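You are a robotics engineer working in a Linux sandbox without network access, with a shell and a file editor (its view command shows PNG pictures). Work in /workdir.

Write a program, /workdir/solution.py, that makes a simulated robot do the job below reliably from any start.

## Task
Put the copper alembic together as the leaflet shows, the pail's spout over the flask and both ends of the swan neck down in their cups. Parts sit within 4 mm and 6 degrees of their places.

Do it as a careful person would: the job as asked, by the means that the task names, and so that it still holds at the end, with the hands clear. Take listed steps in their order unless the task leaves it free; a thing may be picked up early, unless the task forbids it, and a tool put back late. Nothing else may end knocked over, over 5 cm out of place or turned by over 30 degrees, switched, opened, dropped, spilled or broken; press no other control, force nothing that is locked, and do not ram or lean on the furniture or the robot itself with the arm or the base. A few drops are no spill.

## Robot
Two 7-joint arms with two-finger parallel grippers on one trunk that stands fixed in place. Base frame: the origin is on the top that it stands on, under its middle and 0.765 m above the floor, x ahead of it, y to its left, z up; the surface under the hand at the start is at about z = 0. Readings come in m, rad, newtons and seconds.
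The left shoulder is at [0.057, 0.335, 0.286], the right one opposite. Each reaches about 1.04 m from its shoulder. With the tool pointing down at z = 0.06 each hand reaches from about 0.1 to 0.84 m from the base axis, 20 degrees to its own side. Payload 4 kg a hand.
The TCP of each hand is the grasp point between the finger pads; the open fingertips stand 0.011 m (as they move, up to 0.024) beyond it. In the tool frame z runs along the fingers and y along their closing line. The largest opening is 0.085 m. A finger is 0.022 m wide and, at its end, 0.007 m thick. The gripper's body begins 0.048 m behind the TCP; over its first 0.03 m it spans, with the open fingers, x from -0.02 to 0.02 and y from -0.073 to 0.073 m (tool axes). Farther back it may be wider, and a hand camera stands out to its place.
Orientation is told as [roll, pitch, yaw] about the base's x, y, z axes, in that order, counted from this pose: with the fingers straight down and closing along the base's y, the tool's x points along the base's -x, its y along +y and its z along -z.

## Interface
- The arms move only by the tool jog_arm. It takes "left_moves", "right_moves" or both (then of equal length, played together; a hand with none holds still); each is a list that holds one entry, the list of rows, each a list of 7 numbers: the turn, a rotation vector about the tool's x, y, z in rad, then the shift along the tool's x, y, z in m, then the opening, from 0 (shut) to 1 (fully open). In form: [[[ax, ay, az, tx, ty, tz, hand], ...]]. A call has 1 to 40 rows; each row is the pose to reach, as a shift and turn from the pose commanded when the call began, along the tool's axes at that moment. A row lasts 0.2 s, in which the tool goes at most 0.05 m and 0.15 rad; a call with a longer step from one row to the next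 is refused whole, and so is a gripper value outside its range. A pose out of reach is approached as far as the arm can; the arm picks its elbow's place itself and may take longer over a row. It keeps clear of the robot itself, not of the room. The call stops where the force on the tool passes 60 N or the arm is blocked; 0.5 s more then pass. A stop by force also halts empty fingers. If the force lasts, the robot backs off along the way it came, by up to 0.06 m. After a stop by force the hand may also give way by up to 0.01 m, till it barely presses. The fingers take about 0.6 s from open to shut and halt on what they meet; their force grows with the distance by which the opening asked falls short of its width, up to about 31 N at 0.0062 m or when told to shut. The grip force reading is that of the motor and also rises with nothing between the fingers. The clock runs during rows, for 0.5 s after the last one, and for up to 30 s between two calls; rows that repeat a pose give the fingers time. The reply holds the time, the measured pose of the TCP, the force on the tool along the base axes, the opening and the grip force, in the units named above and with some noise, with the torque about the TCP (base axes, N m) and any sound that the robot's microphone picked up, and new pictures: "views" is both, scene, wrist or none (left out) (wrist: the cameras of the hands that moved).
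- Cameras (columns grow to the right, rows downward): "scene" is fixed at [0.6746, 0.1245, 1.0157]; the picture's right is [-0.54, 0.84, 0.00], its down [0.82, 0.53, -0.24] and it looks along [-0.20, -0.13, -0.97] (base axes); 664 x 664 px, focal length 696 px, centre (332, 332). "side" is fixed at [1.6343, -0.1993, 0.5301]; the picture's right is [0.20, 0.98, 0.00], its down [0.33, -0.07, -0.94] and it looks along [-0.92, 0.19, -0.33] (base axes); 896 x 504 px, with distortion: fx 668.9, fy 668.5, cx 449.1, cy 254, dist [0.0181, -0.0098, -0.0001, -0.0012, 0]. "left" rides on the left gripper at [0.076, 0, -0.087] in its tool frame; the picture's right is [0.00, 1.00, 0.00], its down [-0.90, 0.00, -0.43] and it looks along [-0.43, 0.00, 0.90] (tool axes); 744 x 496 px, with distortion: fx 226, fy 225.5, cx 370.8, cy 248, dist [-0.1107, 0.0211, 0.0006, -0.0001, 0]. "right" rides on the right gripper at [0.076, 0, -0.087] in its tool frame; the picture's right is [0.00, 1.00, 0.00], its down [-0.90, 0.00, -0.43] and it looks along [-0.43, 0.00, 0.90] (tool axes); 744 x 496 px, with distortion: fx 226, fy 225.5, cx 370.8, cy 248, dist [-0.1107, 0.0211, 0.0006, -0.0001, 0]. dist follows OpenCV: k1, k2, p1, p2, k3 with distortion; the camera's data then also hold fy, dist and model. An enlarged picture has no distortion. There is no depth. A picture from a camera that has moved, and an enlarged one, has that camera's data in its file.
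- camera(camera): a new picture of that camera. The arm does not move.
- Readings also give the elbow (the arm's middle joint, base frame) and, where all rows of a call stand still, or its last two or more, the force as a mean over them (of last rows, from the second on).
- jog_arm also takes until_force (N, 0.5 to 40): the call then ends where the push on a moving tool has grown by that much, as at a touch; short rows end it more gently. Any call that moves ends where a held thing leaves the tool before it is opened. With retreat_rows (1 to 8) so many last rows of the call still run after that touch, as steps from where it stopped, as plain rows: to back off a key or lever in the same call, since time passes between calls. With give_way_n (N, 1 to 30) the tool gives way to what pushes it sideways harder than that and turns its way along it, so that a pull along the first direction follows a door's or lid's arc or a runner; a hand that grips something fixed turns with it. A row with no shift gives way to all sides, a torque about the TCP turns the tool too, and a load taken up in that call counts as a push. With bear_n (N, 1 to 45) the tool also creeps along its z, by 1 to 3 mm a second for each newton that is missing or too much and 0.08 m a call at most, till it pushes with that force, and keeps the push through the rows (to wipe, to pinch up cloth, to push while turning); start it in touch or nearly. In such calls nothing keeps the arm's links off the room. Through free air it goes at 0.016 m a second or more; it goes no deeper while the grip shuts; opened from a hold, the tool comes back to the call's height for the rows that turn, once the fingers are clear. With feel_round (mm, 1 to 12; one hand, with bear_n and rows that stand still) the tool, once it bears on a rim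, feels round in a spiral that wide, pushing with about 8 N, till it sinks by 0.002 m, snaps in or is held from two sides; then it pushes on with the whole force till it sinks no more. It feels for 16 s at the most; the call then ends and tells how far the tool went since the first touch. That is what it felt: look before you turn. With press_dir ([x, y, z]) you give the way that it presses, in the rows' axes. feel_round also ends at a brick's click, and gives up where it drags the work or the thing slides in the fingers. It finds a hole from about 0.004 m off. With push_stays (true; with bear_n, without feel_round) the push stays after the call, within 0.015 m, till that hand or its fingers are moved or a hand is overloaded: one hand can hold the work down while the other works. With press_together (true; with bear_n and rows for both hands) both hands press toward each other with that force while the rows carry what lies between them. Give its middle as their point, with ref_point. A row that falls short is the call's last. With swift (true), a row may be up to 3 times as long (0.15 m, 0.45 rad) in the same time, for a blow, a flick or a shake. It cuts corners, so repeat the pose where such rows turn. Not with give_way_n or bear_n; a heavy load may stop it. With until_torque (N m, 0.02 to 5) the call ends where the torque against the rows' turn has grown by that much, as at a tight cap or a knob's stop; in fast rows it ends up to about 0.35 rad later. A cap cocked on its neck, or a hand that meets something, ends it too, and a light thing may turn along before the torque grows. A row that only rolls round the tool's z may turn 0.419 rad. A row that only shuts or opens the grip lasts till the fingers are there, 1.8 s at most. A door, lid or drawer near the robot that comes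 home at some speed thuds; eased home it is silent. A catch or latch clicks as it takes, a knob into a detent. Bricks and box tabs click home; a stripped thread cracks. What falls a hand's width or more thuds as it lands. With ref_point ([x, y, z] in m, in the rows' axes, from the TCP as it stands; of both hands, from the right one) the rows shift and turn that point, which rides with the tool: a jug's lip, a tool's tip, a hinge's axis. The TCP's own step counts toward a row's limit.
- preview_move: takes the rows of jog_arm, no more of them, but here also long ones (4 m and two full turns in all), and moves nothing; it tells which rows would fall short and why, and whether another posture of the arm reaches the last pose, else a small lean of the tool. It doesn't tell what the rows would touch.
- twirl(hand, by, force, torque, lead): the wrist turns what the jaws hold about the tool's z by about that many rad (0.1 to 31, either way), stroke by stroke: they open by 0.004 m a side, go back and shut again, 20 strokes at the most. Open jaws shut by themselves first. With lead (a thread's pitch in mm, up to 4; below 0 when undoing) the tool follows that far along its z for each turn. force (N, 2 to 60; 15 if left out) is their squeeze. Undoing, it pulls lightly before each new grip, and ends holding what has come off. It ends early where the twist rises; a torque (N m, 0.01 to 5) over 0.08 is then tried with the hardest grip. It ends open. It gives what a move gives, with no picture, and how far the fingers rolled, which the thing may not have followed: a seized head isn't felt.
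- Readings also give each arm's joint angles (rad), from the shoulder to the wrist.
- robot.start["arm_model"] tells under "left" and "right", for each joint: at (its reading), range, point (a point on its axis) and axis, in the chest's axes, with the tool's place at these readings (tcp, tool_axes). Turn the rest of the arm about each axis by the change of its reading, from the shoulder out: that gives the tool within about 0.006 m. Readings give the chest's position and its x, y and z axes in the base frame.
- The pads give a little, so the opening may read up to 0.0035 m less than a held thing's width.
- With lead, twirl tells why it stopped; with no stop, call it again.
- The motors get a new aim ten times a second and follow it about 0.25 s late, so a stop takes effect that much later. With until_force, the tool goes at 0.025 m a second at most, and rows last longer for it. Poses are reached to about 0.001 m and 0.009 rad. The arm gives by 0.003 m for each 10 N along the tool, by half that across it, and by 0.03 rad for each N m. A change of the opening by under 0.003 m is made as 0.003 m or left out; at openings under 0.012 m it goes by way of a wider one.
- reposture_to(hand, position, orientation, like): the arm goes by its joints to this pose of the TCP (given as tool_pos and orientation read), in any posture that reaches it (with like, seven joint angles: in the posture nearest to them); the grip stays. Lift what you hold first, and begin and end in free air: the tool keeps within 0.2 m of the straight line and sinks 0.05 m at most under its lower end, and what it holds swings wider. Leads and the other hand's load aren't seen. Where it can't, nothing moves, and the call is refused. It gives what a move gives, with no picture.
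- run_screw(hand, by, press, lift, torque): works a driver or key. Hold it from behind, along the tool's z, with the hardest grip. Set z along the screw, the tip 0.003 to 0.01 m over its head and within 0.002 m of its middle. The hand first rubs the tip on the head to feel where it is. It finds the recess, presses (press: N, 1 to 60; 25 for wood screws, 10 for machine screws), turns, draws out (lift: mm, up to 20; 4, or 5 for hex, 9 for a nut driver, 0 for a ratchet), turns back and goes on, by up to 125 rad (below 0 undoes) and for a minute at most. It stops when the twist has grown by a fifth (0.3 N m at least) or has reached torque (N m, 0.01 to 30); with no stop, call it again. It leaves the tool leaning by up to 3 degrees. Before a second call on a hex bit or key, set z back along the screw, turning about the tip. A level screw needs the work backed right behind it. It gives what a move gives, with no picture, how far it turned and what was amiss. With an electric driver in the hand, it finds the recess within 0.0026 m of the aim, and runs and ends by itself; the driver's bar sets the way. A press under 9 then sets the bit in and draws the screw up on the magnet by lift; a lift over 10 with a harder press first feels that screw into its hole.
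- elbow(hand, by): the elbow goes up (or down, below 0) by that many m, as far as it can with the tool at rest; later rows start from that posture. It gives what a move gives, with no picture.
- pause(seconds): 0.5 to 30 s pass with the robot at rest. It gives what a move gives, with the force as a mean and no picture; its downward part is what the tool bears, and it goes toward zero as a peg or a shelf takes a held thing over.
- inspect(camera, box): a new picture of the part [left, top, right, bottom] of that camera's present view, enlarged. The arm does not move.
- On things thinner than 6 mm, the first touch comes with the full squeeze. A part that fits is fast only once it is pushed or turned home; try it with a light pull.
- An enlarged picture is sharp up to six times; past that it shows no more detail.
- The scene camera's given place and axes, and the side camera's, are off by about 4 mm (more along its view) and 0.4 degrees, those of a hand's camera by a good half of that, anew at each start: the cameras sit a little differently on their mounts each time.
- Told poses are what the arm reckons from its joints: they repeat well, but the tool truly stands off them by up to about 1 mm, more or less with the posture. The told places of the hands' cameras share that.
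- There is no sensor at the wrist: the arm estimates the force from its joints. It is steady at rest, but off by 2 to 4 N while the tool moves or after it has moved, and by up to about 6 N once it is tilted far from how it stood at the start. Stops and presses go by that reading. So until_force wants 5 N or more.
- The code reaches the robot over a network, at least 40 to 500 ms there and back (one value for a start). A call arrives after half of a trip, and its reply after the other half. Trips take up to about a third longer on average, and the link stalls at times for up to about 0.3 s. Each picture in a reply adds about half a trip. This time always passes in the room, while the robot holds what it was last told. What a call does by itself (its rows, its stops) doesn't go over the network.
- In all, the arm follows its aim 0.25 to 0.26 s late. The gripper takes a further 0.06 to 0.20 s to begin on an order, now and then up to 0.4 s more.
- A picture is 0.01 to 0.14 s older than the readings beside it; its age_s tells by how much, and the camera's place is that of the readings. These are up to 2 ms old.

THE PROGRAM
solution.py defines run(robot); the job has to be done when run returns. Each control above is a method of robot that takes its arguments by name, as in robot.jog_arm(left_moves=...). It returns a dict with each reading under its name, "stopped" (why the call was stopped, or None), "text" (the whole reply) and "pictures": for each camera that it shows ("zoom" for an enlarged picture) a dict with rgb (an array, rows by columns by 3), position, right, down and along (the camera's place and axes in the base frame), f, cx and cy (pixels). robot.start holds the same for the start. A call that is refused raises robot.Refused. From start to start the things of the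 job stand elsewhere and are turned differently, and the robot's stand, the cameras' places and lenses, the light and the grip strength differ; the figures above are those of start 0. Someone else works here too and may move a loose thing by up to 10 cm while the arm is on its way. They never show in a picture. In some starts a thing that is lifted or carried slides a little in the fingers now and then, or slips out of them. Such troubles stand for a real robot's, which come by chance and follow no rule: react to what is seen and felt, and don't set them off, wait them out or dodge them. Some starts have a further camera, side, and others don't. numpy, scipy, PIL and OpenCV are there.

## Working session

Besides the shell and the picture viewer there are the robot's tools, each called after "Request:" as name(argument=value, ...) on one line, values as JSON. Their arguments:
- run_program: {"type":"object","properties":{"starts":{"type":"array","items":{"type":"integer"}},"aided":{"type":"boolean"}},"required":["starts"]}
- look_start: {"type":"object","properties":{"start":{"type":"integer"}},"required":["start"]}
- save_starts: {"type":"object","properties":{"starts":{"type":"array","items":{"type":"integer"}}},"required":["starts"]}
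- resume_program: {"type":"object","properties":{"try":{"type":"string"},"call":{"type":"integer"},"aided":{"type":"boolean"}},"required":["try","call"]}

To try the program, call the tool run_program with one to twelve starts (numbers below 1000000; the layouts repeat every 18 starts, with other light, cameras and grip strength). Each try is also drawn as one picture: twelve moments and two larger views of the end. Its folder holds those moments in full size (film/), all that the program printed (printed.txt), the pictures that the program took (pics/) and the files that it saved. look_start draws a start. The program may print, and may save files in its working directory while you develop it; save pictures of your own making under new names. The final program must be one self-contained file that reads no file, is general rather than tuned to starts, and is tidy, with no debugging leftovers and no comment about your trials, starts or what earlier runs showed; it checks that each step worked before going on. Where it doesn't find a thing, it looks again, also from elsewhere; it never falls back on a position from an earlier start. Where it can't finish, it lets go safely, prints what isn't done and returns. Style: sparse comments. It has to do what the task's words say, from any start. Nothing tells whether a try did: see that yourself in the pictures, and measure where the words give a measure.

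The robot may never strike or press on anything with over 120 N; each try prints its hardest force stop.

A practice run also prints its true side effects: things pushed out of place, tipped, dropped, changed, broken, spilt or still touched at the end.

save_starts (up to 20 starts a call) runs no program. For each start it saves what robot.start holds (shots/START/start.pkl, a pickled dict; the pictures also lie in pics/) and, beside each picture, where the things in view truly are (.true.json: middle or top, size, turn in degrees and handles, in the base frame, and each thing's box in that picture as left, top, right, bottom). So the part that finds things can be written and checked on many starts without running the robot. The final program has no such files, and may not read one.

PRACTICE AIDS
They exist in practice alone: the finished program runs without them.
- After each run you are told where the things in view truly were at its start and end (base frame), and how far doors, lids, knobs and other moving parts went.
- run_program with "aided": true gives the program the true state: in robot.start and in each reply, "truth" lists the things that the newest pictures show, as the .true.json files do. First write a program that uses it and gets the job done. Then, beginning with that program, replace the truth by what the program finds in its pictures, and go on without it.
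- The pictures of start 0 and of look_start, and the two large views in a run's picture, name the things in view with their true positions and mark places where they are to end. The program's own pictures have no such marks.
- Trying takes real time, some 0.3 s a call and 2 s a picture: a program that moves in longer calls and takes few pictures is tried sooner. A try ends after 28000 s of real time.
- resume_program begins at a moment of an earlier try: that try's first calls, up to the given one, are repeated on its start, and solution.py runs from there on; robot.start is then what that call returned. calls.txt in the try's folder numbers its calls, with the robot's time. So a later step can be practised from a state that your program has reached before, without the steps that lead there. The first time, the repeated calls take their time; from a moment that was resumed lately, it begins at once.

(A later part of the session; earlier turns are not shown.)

View /workdir/view/a.png

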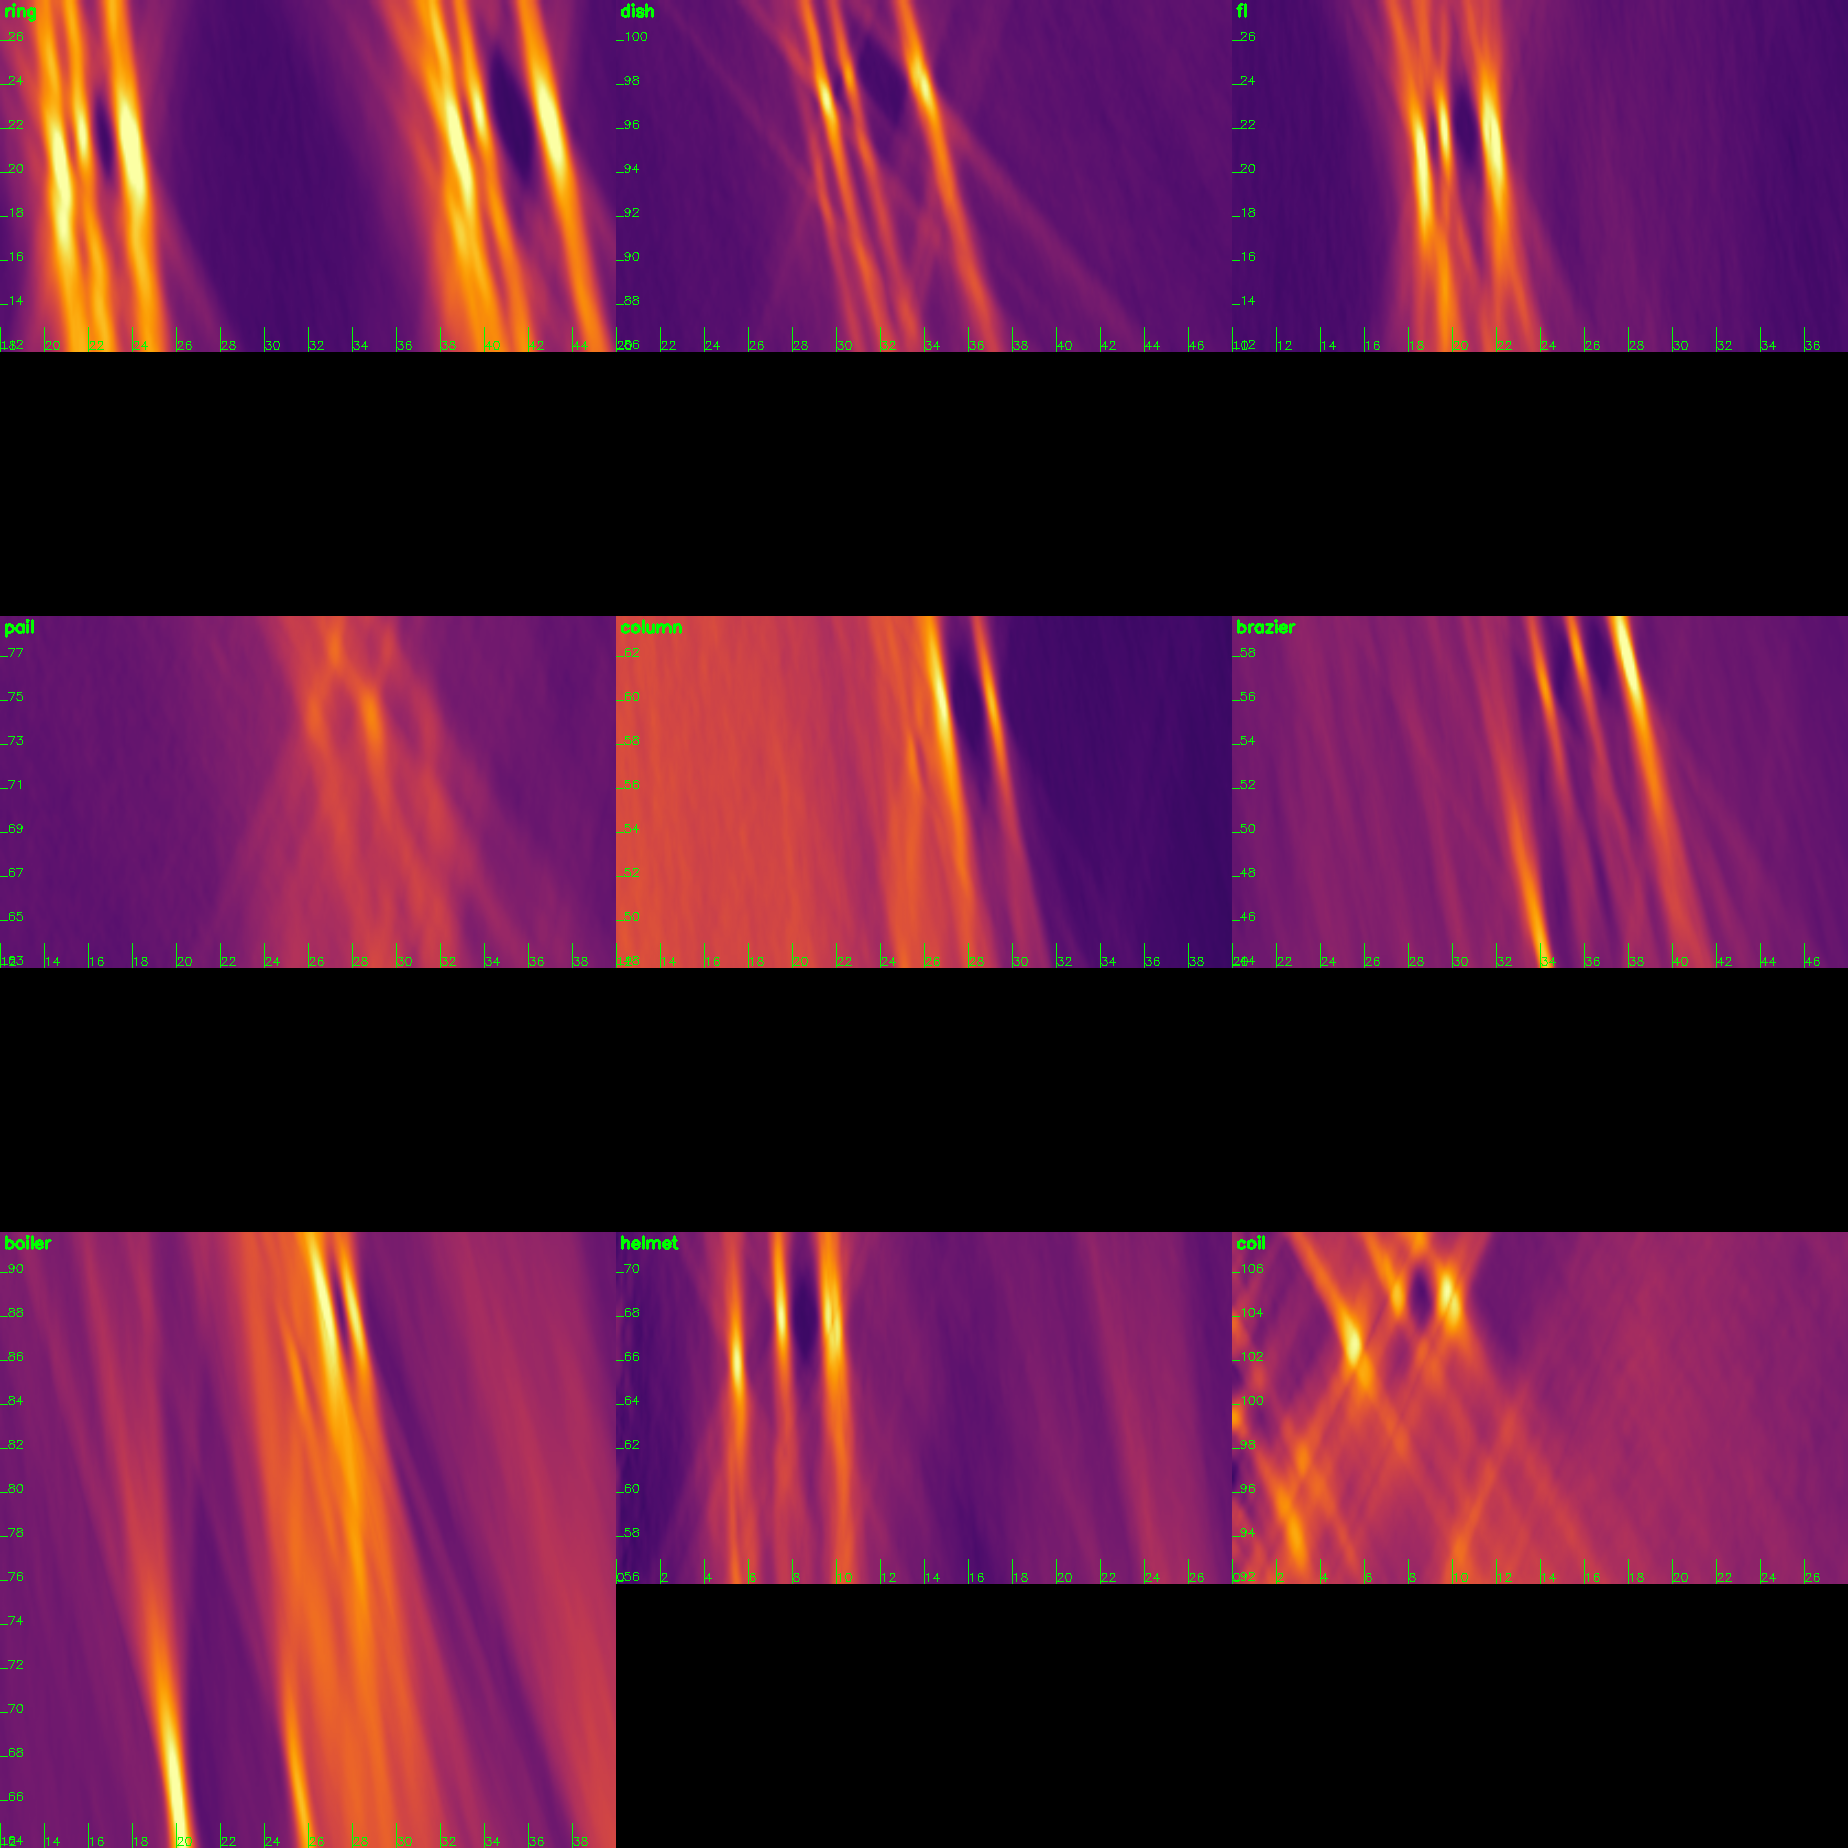

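```bash
cd /workdir && ls -la . src dev runs && cat src/00_head.py src/10_shapes.py
```

```text
.:
total 44
drwxr-xr-x  9 agent agent 4096 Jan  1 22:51 .
drwxr-xr-x 22 root  root  4096 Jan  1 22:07 ..
drwxr-xr-x  2 agent agent 4096 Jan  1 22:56 dev
drwxr-xr-x  2 agent agent 4096 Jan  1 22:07 pics
drwxr-xr-x  8 agent agent 4096 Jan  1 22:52 runs
drwxr-xr-x 20 agent agent 4096 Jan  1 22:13 shots
-rw-r--r--  1 agent agent 5424 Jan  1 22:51 solution.py
drwxr-xr-x  2 agent agent 4096 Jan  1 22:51 src
drwxr-xr-x  3 agent agent 4096 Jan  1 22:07 start0
drwxr-xr-x  2 agent agent 4096 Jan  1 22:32 view

dev:
total 44
drwxr-xr-x 2 agent agent 4096 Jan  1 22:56 .
drwxr-xr-x 9 agent agent 4096 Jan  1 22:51 ..
-rw-r--r-- 1 agent agent 3218 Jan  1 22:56 ba.py
-rw-r--r-- 1 agent agent  176 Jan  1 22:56 cam9.npy
-rw-r--r-- 1 agent agent 3836 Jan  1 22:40 exp_base.py
-rw-r--r-- 1 agent agent 1844 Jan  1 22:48 grid.py
-rw-r--r-- 1 agent agent 1421 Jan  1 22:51 lib.py
-rw-r--r-- 1 agent agent  969 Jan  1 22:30 mont.py
-rw-r--r-- 1 agent agent  556 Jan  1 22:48 sheet.py
-rw-r--r-- 1 agent agent  575 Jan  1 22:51 t1.py
-rw-r--r-- 1 agent agent  496 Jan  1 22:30 tab.py

runs:
total 32
drwxr-xr-x 8 agent agent 4096 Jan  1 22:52 .
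drwxr-xr-x 9 agent agent 4096 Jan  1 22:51 ..
drwxr-xr-x 4 agent agent 4096 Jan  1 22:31 002_start0
drwxr-xr-x 4 agent agent 4096 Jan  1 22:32 003_start0
drwxr-xr-x 4 agent agent 4096 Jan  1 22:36 004_start12
drwxr-xr-x 4 agent agent 4096 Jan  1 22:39 005_start12
drwxr-xr-x 4 agent agent 4096 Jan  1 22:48 006_start12
drwxr-xr-x 4 agent agent 4096 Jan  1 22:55 007_start9

src:
total 32
drwxr-xr-x 2 agent agent 4096 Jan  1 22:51 .
drwxr-xr-x 9 agent agent 4096 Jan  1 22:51 ..
-rw-r--r-- 1 agent agent 1540 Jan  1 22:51 00_head.py
-rw-r--r-- 1 agent agent 7345 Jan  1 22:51 10_shapes.py
-rw-r--r-- 1 agent agent 2530 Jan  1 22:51 20_parts.py
-rw-r--r-- 1 agent agent 6680 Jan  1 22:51 30_fit.py
"""Builds the table alembic from its ten parts, in the order of the leaflet.

The parts are found and measured by laying models of their outlines over the pictures.
Grips and ways are chosen with a model of the hand and of what stands around it.
"""
from dataclasses import dataclass, field

import cv2
import numpy as np
from scipy import ndimage
from scipy.spatial.transform import Rotation

MM = 0.001
UP = np.array([0.0, 0.0, 1.0])


def unit(v):
    return v / np.maximum(np.linalg.norm(v, axis=-1, keepdims=True), 1e-12)


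def wrap(angle):
    return (angle + np.pi) % (2 * np.pi) - np.pi


def turn(vector):
    return Rotation.from_rotvec(vector).as_matrix()


def turn_of(matrix):
    return Rotation.from_matrix(matrix).as_rotvec()


def bearing(angle):
    return np.array([np.cos(angle), np.sin(angle), 0.0])


class Pose:
    def __init__(self, p=(0, 0, 0), R=None):
        self.p = np.array(p, float)
        self.R = np.eye(3) if R is None else R

    def __matmul__(self, other):
        return Pose(self.out(other.p), self.R @ other.R)

    def inv(self):
        return Pose(-self.p @ self.R, self.R.T)

    def out(self, points):
        return np.asarray(points) @ self.R.T + self.p

    def into(self, points):
        return (np.asarray(points) - self.p) @ self.R

    def moved(self, shift):
        return Pose(self.p + shift, self.R)

    @property
    def yaw(self):
        return np.arctan2(self.R[1, 0], self.R[0, 0])

    @property
    def lean(self):
        return np.arccos(np.clip(self.R[2, 2], -1, 1))


# ---------------------------------------------------------------- shapes

class Turned:
    """A solid of revolution. Its profile (radius, height in mm) runs counter-clockwise."""
    CELL, MARGIN = 0.2 * MM, 4 * MM

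    def __init__(self, profile, creases=(), at=0.0, clear=False):
        self.profile = np.array(profile, float) * MM
        self.at = np.array([at * MM, 0, 0])
        self.clear = clear
        self.crease = np.array([corner in creases for corner in profile])
        self.side = np.roll(self.profile, -1, 0) - self.profile
        self.normal = unit(self.side[:, ::-1] * [1, -1])
        self.corner = np.array([0, self.profile[:, 1].min() - self.MARGIN])
        cells = (self.profile - self.corner) / self.CELL
        size = (cells.max(0) + self.MARGIN / self.CELL).astype(int)
        mask = np.zeros(size[::-1], np.uint8)
        cv2.fillPoly(mask, [np.round(cells * 16).astype(np.int32)], 1, shift=4)
        self.deep = ndimage.distance_transform_edt(mask) * self.CELL > 0.5 * MM

    def edges(self, eye, spacing):
        eye = eye - self.at
        points, tangents = [np.zeros((0, 3))], [np.zeros((0, 3))]
        for k, (r, z) in enumerate(self.profile):
            if r > 0:
                angle = np.linspace(0, 2 * np.pi, max(16, int(2 * np.pi * r / spacing)), False)
                radial = np.stack([np.cos(angle), np.sin(angle), 0 * angle], 1)
                facing = [n[0] * (radial @ eye - r) + n[1] * (eye[2] - z) > 0
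                          for n in self.normal[[k - 1, k]]]
                keep = (facing[0] | facing[1]) if self.crease[k] else (facing[0] ^ facing[1])
                points.append((radial * r + z * UP)[keep])
                tangents.append(np.cross(UP, radial)[keep])
            n, length = self.normal[k], np.linalg.norm(self.side[k])
            if n[0] > 0.05 and length > spacing:
                cosine = (r - n[1] * (eye[2] - z) / n[0]) / max(np.hypot(*eye[:2]), 1e-6)
                if abs(cosine) < 1:
                    count = int(length / spacing)
                    line = self.profile[k] + np.outer((np.arange(count) + 0.5) / count, self.side[k])
                    for sign in (-1, 1):
                        frame = np.array([bearing(np.arctan2(eye[1], eye[0]) + sign * np.arccos(cosine)), UP])
                        points.append(line @ frame)
                        tangents.append(np.tile(self.side[k] / length @ frame, (count, 1)))
        return np.vstack(points) + self.at, np.vstack(tangents)

    def hides(self, points, eye):
        if self.clear:
            return np.zeros(len(points), bool)
        start, way = points - self.at, unit(eye - points)
        low, high = self.profile.min(0), self.profile.max(0)
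        middle, radius = UP * (low[1] + high[1]) / 2, np.hypot(high[0], (high[1] - low[1]) / 2)
        nearest = np.sum((middle - start) * way, 1)
        near = np.linalg.norm(start + nearest[:, None] * way - middle, axis=1) < radius
        steps = nearest[near, None] + np.arange(-radius, radius, 0.9 * MM)
        ray = start[near, None] + steps[..., None] * way[near, None]
        column = np.minimum(np.hypot(ray[..., 0], ray[..., 1]) / self.CELL, self.deep.shape[1] - 1)
        row = np.clip((ray[..., 2] - self.corner[1]) / self.CELL, 0, self.deep.shape[0] - 1)
        ahead = (steps > 0) & (steps < np.linalg.norm(eye - points[near], axis=1)[:, None])
        near[near] = (self.deep[np.rint(row).astype(int), np.rint(column).astype(int)] & ahead).any(1)
        return near

    def skin(self, spacing):
        rings = []
        for corner, side in zip(self.profile, self.side):
            for share in np.linspace(0, 1, int(np.linalg.norm(side) / spacing) + 1, False):
                r, z = corner + share * side
                angle = np.linspace(0, 2 * np.pi, int(2 * np.pi * r / spacing) + 1, False)
                rings.append(np.stack([r * np.cos(angle), r * np.sin(angle), z + 0 * angle], 1))
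        return np.vstack(rings) + self.at


class Tube:
    """A round tube along a path (x, y, z in mm)."""

    def __init__(self, path, radius):
        path = np.array(path, float) * MM
        run = np.r_[0, np.cumsum(np.linalg.norm(np.diff(path, axis=0), axis=1))]
        stations = np.arange(0, run[-1], MM)
        self.core = np.stack([np.interp(stations, run, path[:, k]) for k in range(3)], 1)
        self.tangent = unit(np.gradient(self.core, axis=0))
        self.radius = radius * MM

    def edges(self, eye, spacing):
        every = max(1, int(round(spacing / MM)))
        core, tangent = self.core[::every], self.tangent[::every]
        across = np.cross(tangent, unit(eye - core))
        keep = np.linalg.norm(across, axis=1) > 0.25
        core, tangent, across = core[keep], tangent[keep], unit(across[keep]) * self.radius
        return np.vstack([core + across, core - across]), np.vstack([tangent, tangent])

    def hides(self, points, eye):
        way, core = unit(eye - points), self.core[::2]
        along = way @ core.T - np.sum(way * points, 1)[:, None]
        apart = np.sum(points ** 2, 1)[:, None] + np.sum(core ** 2, 1) - 2 * points @ core.T
        return ((apart - along ** 2 < (0.85 * self.radius) ** 2) & (along > self.radius)).any(1)

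    def skin(self, spacing):
        every = max(1, int(spacing / MM))
        return (self.core[::every, None] + np.vstack([np.eye(3), -np.eye(3)]) * self.radius).reshape(-1, 3)


class Block:
    """A box, given by its middle and half sizes in mm."""

    def __init__(self, middle, half, turned=(0, 0, 0)):
        self.pose = Pose(np.array(middle) * MM, turn(turned))
        self.half = np.array(half) * MM

    def edges(self, eye, spacing):
        eye = self.pose.into(eye)
        points, tangents = [np.zeros((0, 3))], [np.zeros((0, 3))]
        for a, b, c in ((0, 1, 2), (1, 2, 0), (2, 0, 1)):
            line = np.arange(spacing / 2 - self.half[a], self.half[a], spacing)
            for sb, sc in ((1, 1), (1, -1), (-1, 1), (-1, -1)):
                if (sb * eye[b] > self.half[b]) != (sc * eye[c] > self.half[c]):
                    edge = np.zeros((len(line), 3))
                    edge[:, a], edge[:, b], edge[:, c] = line, sb * self.half[b], sc * self.half[c]
                    points.append(edge)
                    tangents.append(np.tile(np.eye(3)[a], (len(line), 1)))
        return self.pose.out(np.vstack(points)), np.vstack(tangents) @ self.pose.R.T

    def hides(self, points, eye):
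        start = self.pose.into(points)
        way = self.pose.into(eye) - start + 1e-12
        half = self.half - 0.4 * MM
        a, b = (-half - start) / way, (half - start) / way
        return np.maximum(np.minimum(a, b).max(1), 0) < np.minimum(np.maximum(a, b).min(1), 1)

    def skin(self, spacing):
        lines = [np.linspace(-h, h, int(2 * h / spacing) + 2) for h in self.half]
        grid = np.stack(np.meshgrid(*lines), -1).reshape(-1, 3)
        return self.pose.out(grid[(np.abs(grid) > self.half - 1e-9).any(1)])


def hidden(points, eye, things):
    """Which of the points the things, pairs of pieces and pose, hide from the eye."""
    result = np.zeros(len(points), bool)
    for pieces, pose in things:
        local, local_eye = pose.into(points), pose.into(eye)
        for piece in pieces:
            result[~result] = piece.hides(local[~result], local_eye)
    return result
```

```bash
cd /workdir && cat src/20_parts.py src/30_fit.py dev/lib.py dev/exp_base.py dev/sheet.py
```

```text
def cup(top):
    return [(9.5, top), (7, top), (5.2, top - 3), (5.2, top - 12), (0, top - 12)]


def band(inner, outer, low, high, at=0.0):
    profile = [(inner, low), (outer, low), (outer, high), (inner, high)]
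    return Turned(profile, profile[2:], at)


def ferrule(at, tip):
    profile = [(0, 0), (2.8, 0), (4.5, 3), (4.5, 9.5), (8, 9.5), (8, 18.5), (0, 18.5)]
    return Turned([(r, z + tip) for r, z in profile], [(8, 18.5 + tip)], at)


SHAPES = dict(
    burner=[Turned([(0, 0), (18.5, 0), (20, 2), (20, 20), (16, 25), (7, 27), (7, 32), (2.8, 32), (2.8, 39), (0, 39)],
                   [(7, 32), (2.8, 39)])],
    brazier=[band(34.5, 38, 0, 9), band(34.5, 38, 44, 58)],
    boiler=[Turned([(0, 0), (30.5, 0), (33.5, 3), (33.5, 8), (39, 8), (45, 20), (47.5, 33), (46.3, 46), (39, 60),
                    (28, 68), (28, 88), (26, 88), (26, 70), (20, 70), (20, 10), (0, 10)],
                   [(28, 88), (26, 88), (20, 70)])],
    sieve=[Turned([(0, 0), (24, 0), (24, 3), (5.5, 3), (5.5, 28), (4.5, 29), (0, 29)], [(24, 3)])],
    column=[Turned([(0, 0), (23, 0), (25, 2), (25, 10), (29, 10), (29, 14), (28, 15), (28, 56), (28.3, 60), (26, 60),
                    (26, 44), (0, 44)], [(28.3, 60), (26, 60)])],
    helmet=[Turned([(0, 0), (23, 0), (25, 2), (25, 10), (28.2, 10), (28.2, 12.5), (26.5, 14), (29.5, 20), (30, 28),
                    (27, 38), (18.5, 46), (10.5, 51), (9, 55), (9.5, 55)] + cup(68), cup(68)[:2])],
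    flask=[Turned([(0, 0), (16, 0), (18, 2), (18, 28), (15, 37), (8, 44), (8, 54), (9.5, 56), (7, 56), (7, 50), (0, 50)],
                  [(9.5, 56), (7, 56)])],
    pail=[Turned([(0, 0), (27.5, 0), (29, 1.5), (29, 72), (29.3, 75), (26.5, 75), (26.5, 3), (0, 3)],
                 [(29.3, 75), (26.5, 75)]),
          Tube([(30, 0, 14), (53, 0, 12.3), (56.5, 0, 11.2), (58, 0, 8), (58, 0, 4)], 3)],
    coil=[Turned([(0, 84), (8, 84), (9.8, 87), (9.8, 93), (9.5, 93)] + cup(105), cup(105)[:2])],
    neck=[ferrule(-56.2, 64), ferrule(56.2, 0),
          Tube([(x, 0, z) for x, z in [(-56.2, 83), (-56.2, 97), (-55, 102), (-52, 107.5), (-45, 113.3), (-33, 118.6),
                                       (-27, 119.6), (-21, 118.8), (38, 94.5), (43, 91.5), (47, 86), (55, 67),
                                       (56.2, 61), (56.2, 19)]], 5)],
    stand=[band(39, 43, 18, 22, -68), band(21, 24, 18, 22, -68), band(19, 21, 18, 22, 102),
           Turned([(0, 88), (33, 88), (33, 98), (30, 98), (30, 93), (0, 93)], [(33, 98), (30, 98)], 44),
           Block((0, 0, 9), (130, 60, 9))])


# ---------------------------------------------------------------- measuring in pictures

class View:
    """A picture with its camera, and the things that may stand in its way."""

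    def __init__(self, picture, camera=None, screens=()):
        axes = np.stack([picture["right"], picture["down"], picture["along"]], 1)
        self.camera = camera or Pose(picture["position"], Rotation.from_matrix(axes).as_matrix())
        self.focal = np.array([picture["f"], picture.get("fy", picture["f"])])
        self.centre = np.array([picture["cx"], picture["cy"]]) - 0.5
        self.dist = picture.get("dist", np.zeros(5))
        self.rgb = picture["rgb"]
        self.size = np.array(self.rgb.shape[1::-1])
        self.screens = list(screens)
        self.softened = {}

    def project(self, points):
        local = self.camera.into(points)
        flat = local[..., :2] / np.maximum(local[..., 2:], 1e-3)
        square = np.minimum(np.sum(flat ** 2, -1, keepdims=True), 9)
        return flat * (1 + self.dist[0] * square + self.dist[1] * square ** 2) * self.focal + self.centre

    def shows(self, pixels, margin=2):
        return np.all((pixels > margin) & (pixels < self.size - 1 - margin), -1)

    def scale(self, point):
        """Pixels to the metre around a point."""
        return self.focal[0] / max(self.camera.into(point)[2], 0.02)

    def sample(self, pixels, blur=0.7):
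        blur = max(0.7, round(blur * 2) / 2)
        if blur not in self.softened:
            self.softened[blur] = cv2.GaussianBlur(np.sqrt(self.rgb.astype(np.float32) + 20) * 22, (0, 0), blur)
        return cv2.remap(self.softened[blur], pixels.astype(np.float32), None, cv2.INTER_LINEAR,
                         borderMode=cv2.BORDER_REPLICATE)


def outline(view, pieces, pose, spacing):
    """The visible edge points of a thing, in its own frame, and their normals in the picture."""
    eye = pose.into(view.camera.p)
    points, tangents = (np.vstack(x) for x in zip(*(piece.edges(eye, spacing) for piece in pieces)))
    total = len(points)
    keep = view.shows(view.project(pose.out(points)), 4)
    keep[keep] = ~hidden(pose.out(points[keep]), view.camera.p, [(pieces, pose)])
    total -= np.sum(view.shows(view.project(pose.out(points)), 4) & ~keep)
    keep[keep] = ~hidden(pose.out(points[keep]), view.camera.p, view.screens)
    points, tangents = points[keep], tangents[keep]
    along = view.project(pose.out(points + tangents * 0.1 * MM)) - view.project(pose.out(points))
    return points, unit(along[:, ::-1] * [1, -1]), len(points) / max(total, 1)


def slopes(view, pixels, normals, reach, blur):
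    """How sharply the colour changes along each normal, at whole pixels within the reach."""
    steps = np.arange(-reach - 1, reach + 2)
    colours = view.sample(pixels[:, None] + steps[:, None] * normals[:, None], blur)
    return np.linalg.norm(colours[:, 2:] - colours[:, :-2], axis=2) / 2


@dataclass
class Fit:
    pose: Pose
    match: float = 0.0   # share of the visible outline that lies on an edge
    seen: float = 0.0    # share of the outline that is in view


def slide(view, pieces, pose, reach, axes=None):
    """Tries the thing at shifts within the reach, level unless axes are given; gives the best."""
    points, normals, _ = outline(view, pieces, pose, 2 * MM)
    if len(points) < 12:
        return pose
    points = pose.out(points)
    axes = np.eye(3)[:2] if axes is None else np.array(axes)
    scale = view.scale(points.mean(0))
    step = max(reach / 14, 0.7 / scale, 0.3 * MM)
    line = np.arange(-np.ceil(reach / step), np.ceil(reach / step) + 1) * step
    shifts = np.stack(np.meshgrid(*[line] * len(axes)), -1).reshape(-1, len(axes))
    shifts = shifts[np.linalg.norm(shifts, axis=1) <= reach + step / 2] @ axes
    pixels = view.project(points + shifts[:, None])
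    blur = max(0.7, 0.5 * step * scale)
    across, along = (np.linalg.norm(view.sample(pixels + way, blur) - view.sample(pixels - way, blur), axis=2)
                     for way in (normals, normals[:, ::-1] * [1, -1]))
    score = np.mean((across - along) / (across + along + 16 / blur), 1)
    return pose.moved(shifts[np.argmax(score)])


def refine(views, pieces, pose, freedom, windows=(1.5, 1.0, 0.6, 0.45), pivot=(0, 0, 0)):
    """Pulls the outline onto the edges. Freedom: how far it may shift (m) and turn (rad), by axis."""
    origin, freedom = pose, np.maximum(freedom, 1e-6)
    offset = np.zeros(6)

    def placed(offset):
        R = turn(offset[3:]) @ origin.R
        return Pose(origin.out(pivot) + offset[:3] - R @ pivot, R)

    for window in windows:
        rows, misses, weights, hits, seen = [], [], [], [], []
        for view in views:
            scale = view.scale(pose.out(pivot))
            points, normals, share = outline(view, pieces, pose, max(MM, 3 / scale))
            seen.append(share)
            if len(points) < 12:
                continue
            pixels = view.project(pose.out(points))
            reach = int(max(2.0, window * MM * scale)) + 1
            slope = slopes(view, pixels, normals, reach, max(0.7, 0.12 * MM * scale))
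            steps = np.arange(1 - reach, reach)
            peaks = (slope[:, 1:-1] >= slope[:, :-2]) & (slope[:, 1:-1] > slope[:, 2:])
            merit = peaks * np.sqrt(slope[:, 1:-1]) * np.exp(-(steps / reach) ** 2)
            best = merit.argmax(1)
            a, b, c = (slope[np.arange(len(best)), best + k] for k in range(3))
            miss = steps[best] + np.clip(0.5 * (a - c) / np.minimum(a - 2 * b + c, -1e-6), -0.5, 0.5)
            strength = (merit.max(1) > 0) * b ** 2 / (b ** 2 + 16)
            rates = [np.sum((view.project(placed(offset + d).out(points)) - pixels) * normals, 1) / 1e-5
                     for d in np.eye(6) * 1e-5]
            tolerance = max(0.8, 0.3 * MM * scale)
            rows.append(np.stack(rates, 1) / tolerance)
            misses.append(miss / tolerance)
            weights.append(strength)
            hits.append((strength > 0.25) & (np.abs(miss) < tolerance))
        if not rows:
            return Fit(pose)
        rows, misses, weights = np.vstack(rows), np.concatenate(misses), np.concatenate(weights)
        change = np.zeros(6)
        for softness in (3 * window, 2 * window, 1.5 * window, 1.5 * window):
            weight = 0.2 * weights / (1 + ((misses - rows @ change) / softness) ** 2) ** 2
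            change = np.linalg.solve((rows.T * weight) @ rows + np.diag(freedom ** -2),
                                     (rows.T * weight) @ misses - offset / freedom ** 2)
        offset = offset + change
        pose = placed(offset)
    return Fit(pose, float(np.concatenate(hits).mean()), max(seen))


import sys,glob,pickle,json; sys.path.insert(0,'/workdir/dev')
exec(''.join(open(f).read() for f in sorted(glob.glob('/workdir/src/*.py'))))
from sheet import sheet
np.set_printoptions(precision=2,suppress=True,linewidth=200)
NAMES=dict(burner='spirit burner',brazier='iron brazier ring',boiler='copper boiler',sieve='brass sieve',column='lavender column',helmet='onion helmet',flask='blue glass flask',pail='cooling pail',coil='cooling coil',neck='swan neck',stand='alembic stand',leaflet='alembic leaflet')
def true_pose(T,n):
    t=T[NAMES[n]]; c=np.array(t['centre']); c[2]=t['foot_top_z'][0]; a=np.radians(t['yaw'])
    if n=='pail': c-=0.016*bearing(a)
    return Pose(c,turn(UP*a))
def tcp_of(r,h): return Pose(r[h+'_tool_pos'],Rotation.from_euler('xyz',r[h+'_orientation']).as_matrix()@np.diag([-1.,1,-1]))
def draw(view,pieces,pose,im=None,k=1,col=(0,255,0),sp=1.5):
    if im is None: im=cv2.resize(view.rgb,None,fx=k,fy=k,interpolation=cv2.INTER_CUBIC)
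    P,N,_=outline(view,pieces,pose,sp*MM)
    for u in (view.project(pose.out(P))+0.5)*k-0.5: cv2.circle(im,tuple(np.round(u*8).astype(int)),6,col,-1,cv2.LINE_AA,3)
    return im
def crop(view,pieces,pose,im,k=1,m=15):
    P,N,_=outline(view,pieces,pose,2*MM); U=view.project(pose.out(P))*k
    if not len(U): return im
    c=(U.min(0)+U.max(0))/2; h=(U.max(0)-U.min(0)).max()/2+m
    return cv2.getRectSubPix(im,(int(2*h),int(2*h)),tuple(c.astype(float)))
import numpy as np, pickle, json, time
from scipy.spatial.transform import Rotation as Rot
R0=np.diag([-1.,1,-1])
LOG=open('log.txt','w')
def log(*a): print(*a,file=LOG,flush=True)
def tool(heading,tilt,flip=False):
    R=Rot.from_euler('yz',[-tilt,heading],degrees=True).as_matrix()@R0
    return R@np.diag([-1.,-1,1]) if flip else R
class Bot:
    def __init__(s,robot):
        s.robot=robot; s.r=robot.start; s.g={'left':1.0,'right':1.0}; s.recs=[]; s.truth={}
        s.note(robot.start)
    def note(s,r):
        for t in r.get('truth') or []: s.truth[t['name']]=t
    def pose(s,h):
        return np.array(s.r[h+'_tool_pos']),Rot.from_euler('xyz',s.r[h+'_orientation']).as_matrix()@R0
    def rows(s,h,p,R,g,step=0.04,n=None,hold=0):
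        p0,Ra=s.pose(h)
        d=Ra.T@(np.array(p)-p0); w=Rot.from_matrix(Ra.T@R).as_rotvec()
        n=n or int(max(np.linalg.norm(d)/step,np.linalg.norm(w)/0.13))+1
        rows=[[*(w*k/n).tolist(),*(d*k/n).tolist(),g] for k in range(1,n+1)]
        return [rows+rows[-1:]*hold]
    def move(s,h,p=None,R=None,g=None,step=0.04,n=None,hold=0,verbose=False,**kw):
        p0,Ra=s.pose(h)
        p=p0 if p is None else np.array(p); R=Ra if R is None else R
        if g is not None: s.g[h]=g
        s.r=s.robot.jog_arm(**{h+'_moves':s.rows(h,p,R,s.g[h],step,n,hold)},views='none',**kw)
        p1,R1=s.pose(h)
        log(f"{s.r['time']:.1f} {h} to",np.round(p,4),'err mm',np.round((p1-p)*1e3,1),'rot',np.round(Rot.from_matrix(R1@R.T).as_rotvec(),3),'F',s.r[h+'_wrist_force'],'w',s.r[h+'_gripper_width'],s.r[h+'_gripper_force'],'q',s.r[h+'_joint angles'],'el',s.r[h+'_elbow'],s.r['stopped'] or '')
        extra=[l for l in s.r['text'].split('\n') if not l.startswith(('time','left_','right_','chest'))]
        if verbose or s.r['stopped'] or any('reach' in l for l in extra): log('     ',extra)
        return s.r
    def cam(s,c,tag=''):
        r=s.robot.camera(camera=c); s.note(r); p=r['pictures'][c]; s.keep(c,tag,p); return p
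    def keep(s,c,tag,p):
        s.recs.append(dict(cam=c,tag=tag,pic=p,r={k:v for k,v in s.r.items() if k not in('pictures','truth','arm_model')},truth=dict(s.truth)))
    def zoom(s,c,P,rad,tag=''):
        if c in('left','right'):
            p,R=s.pose(c); base=dict(s.robot.start['pictures'][c])
            base['position']=p+R@np.array([0.076,0,-0.087]); base['right']=R@np.array([0,1.,0]); base['down']=R@np.array([-0.9031,0,-0.4294]); base['along']=R@np.array([-0.4294,0,0.9031])
        else: base=s.robot.start['pictures'][c]
        v=np.array(P)-base['position']; z=v@base['along']; x,y=v@base['right']/z,v@base['down']/z
        k=base.get('dist',[0,0]); r2=x*x+y*y; m=1+k[0]*r2+k[1]*r2*r2
        u,w=base['cx']+base['f']*x*m,base['cy']+base['f']*y*m; h=base['f']*rad/z
        H,W=base['rgb'].shape[:2]
        box=[int(max(0,u-h)),int(max(0,w-h)),int(min(W,u+h)),int(min(H,w+h))]
        r=s.robot.inspect(camera=c,box=box); s.note(r); p=r['pictures']['zoom']; p['box']=box; s.keep(c,tag,p); return p
    def save(s): pickle.dump(s.recs,open('recs.pkl','wb'))
def like(h,p,R):
    s=1 if h=='left' else -1
    v=np.array(p)-0.3097*R[:,2]-[0.06,0.33*s,0.286]
    az=np.arctan2(v[1],v[0]); d=min(np.linalg.norm(v),0.734); L1,L2=0.4208,0.3143
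    q4=np.arccos((d*d-L1*L1-L2*L2)/(2*L1*L2)); q2=np.arctan2(np.hypot(*v[:2]),v[2])-np.arctan2(L2*np.sin(q4),L1+L2*np.cos(q4))
    M=Rot.from_euler('ZY',[az,q2+q4]).as_matrix().T@R@np.diag([-1.,-1,1])
    a,b,c=Rot.from_matrix(M).as_euler('ZYZ')
    return [float(x) for x in (-s*az,q2,0,q4,s*a,b,s*c)]
def repost(b,h,p,R):
    b.r=b.robot.reposture_to(hand=h,position=[float(x) for x in p],orientation=Rot.from_matrix(R@R0).as_euler('xyz').tolist(),like=like(h,p,R))
    log('repost',np.round(like(h,p,R),2),b.r[h+'_joint angles'])
def tip(w): return 0.0112+np.sqrt(0.0575**2-(w/2-0.0057)**2)-0.044
import cv2,numpy as np
def sheet(I,path,cols=3,w=640,labels=None):
    J=[]
    for k,i in enumerate(I):
        j=cv2.resize(np.ascontiguousarray(i[:,:,::-1]),None,fx=w/i.shape[1],fy=w/i.shape[1],interpolation=cv2.INTER_AREA)
        if labels: cv2.putText(j,str(labels[k]),(4,16),0,0.55,(0,255,0),2)
        J.append(j)
    h=max(j.shape[0] for j in J)
    J=[cv2.copyMakeBorder(j,0,h-j.shape[0],0,w-j.shape[1],0) for j in J]
    while len(J)%cols: J.append(J[0]*0)
    cv2.imwrite(path,np.vstack([np.hstack(J[k:k+cols]) for k in range(0,len(J),cols)]))
```

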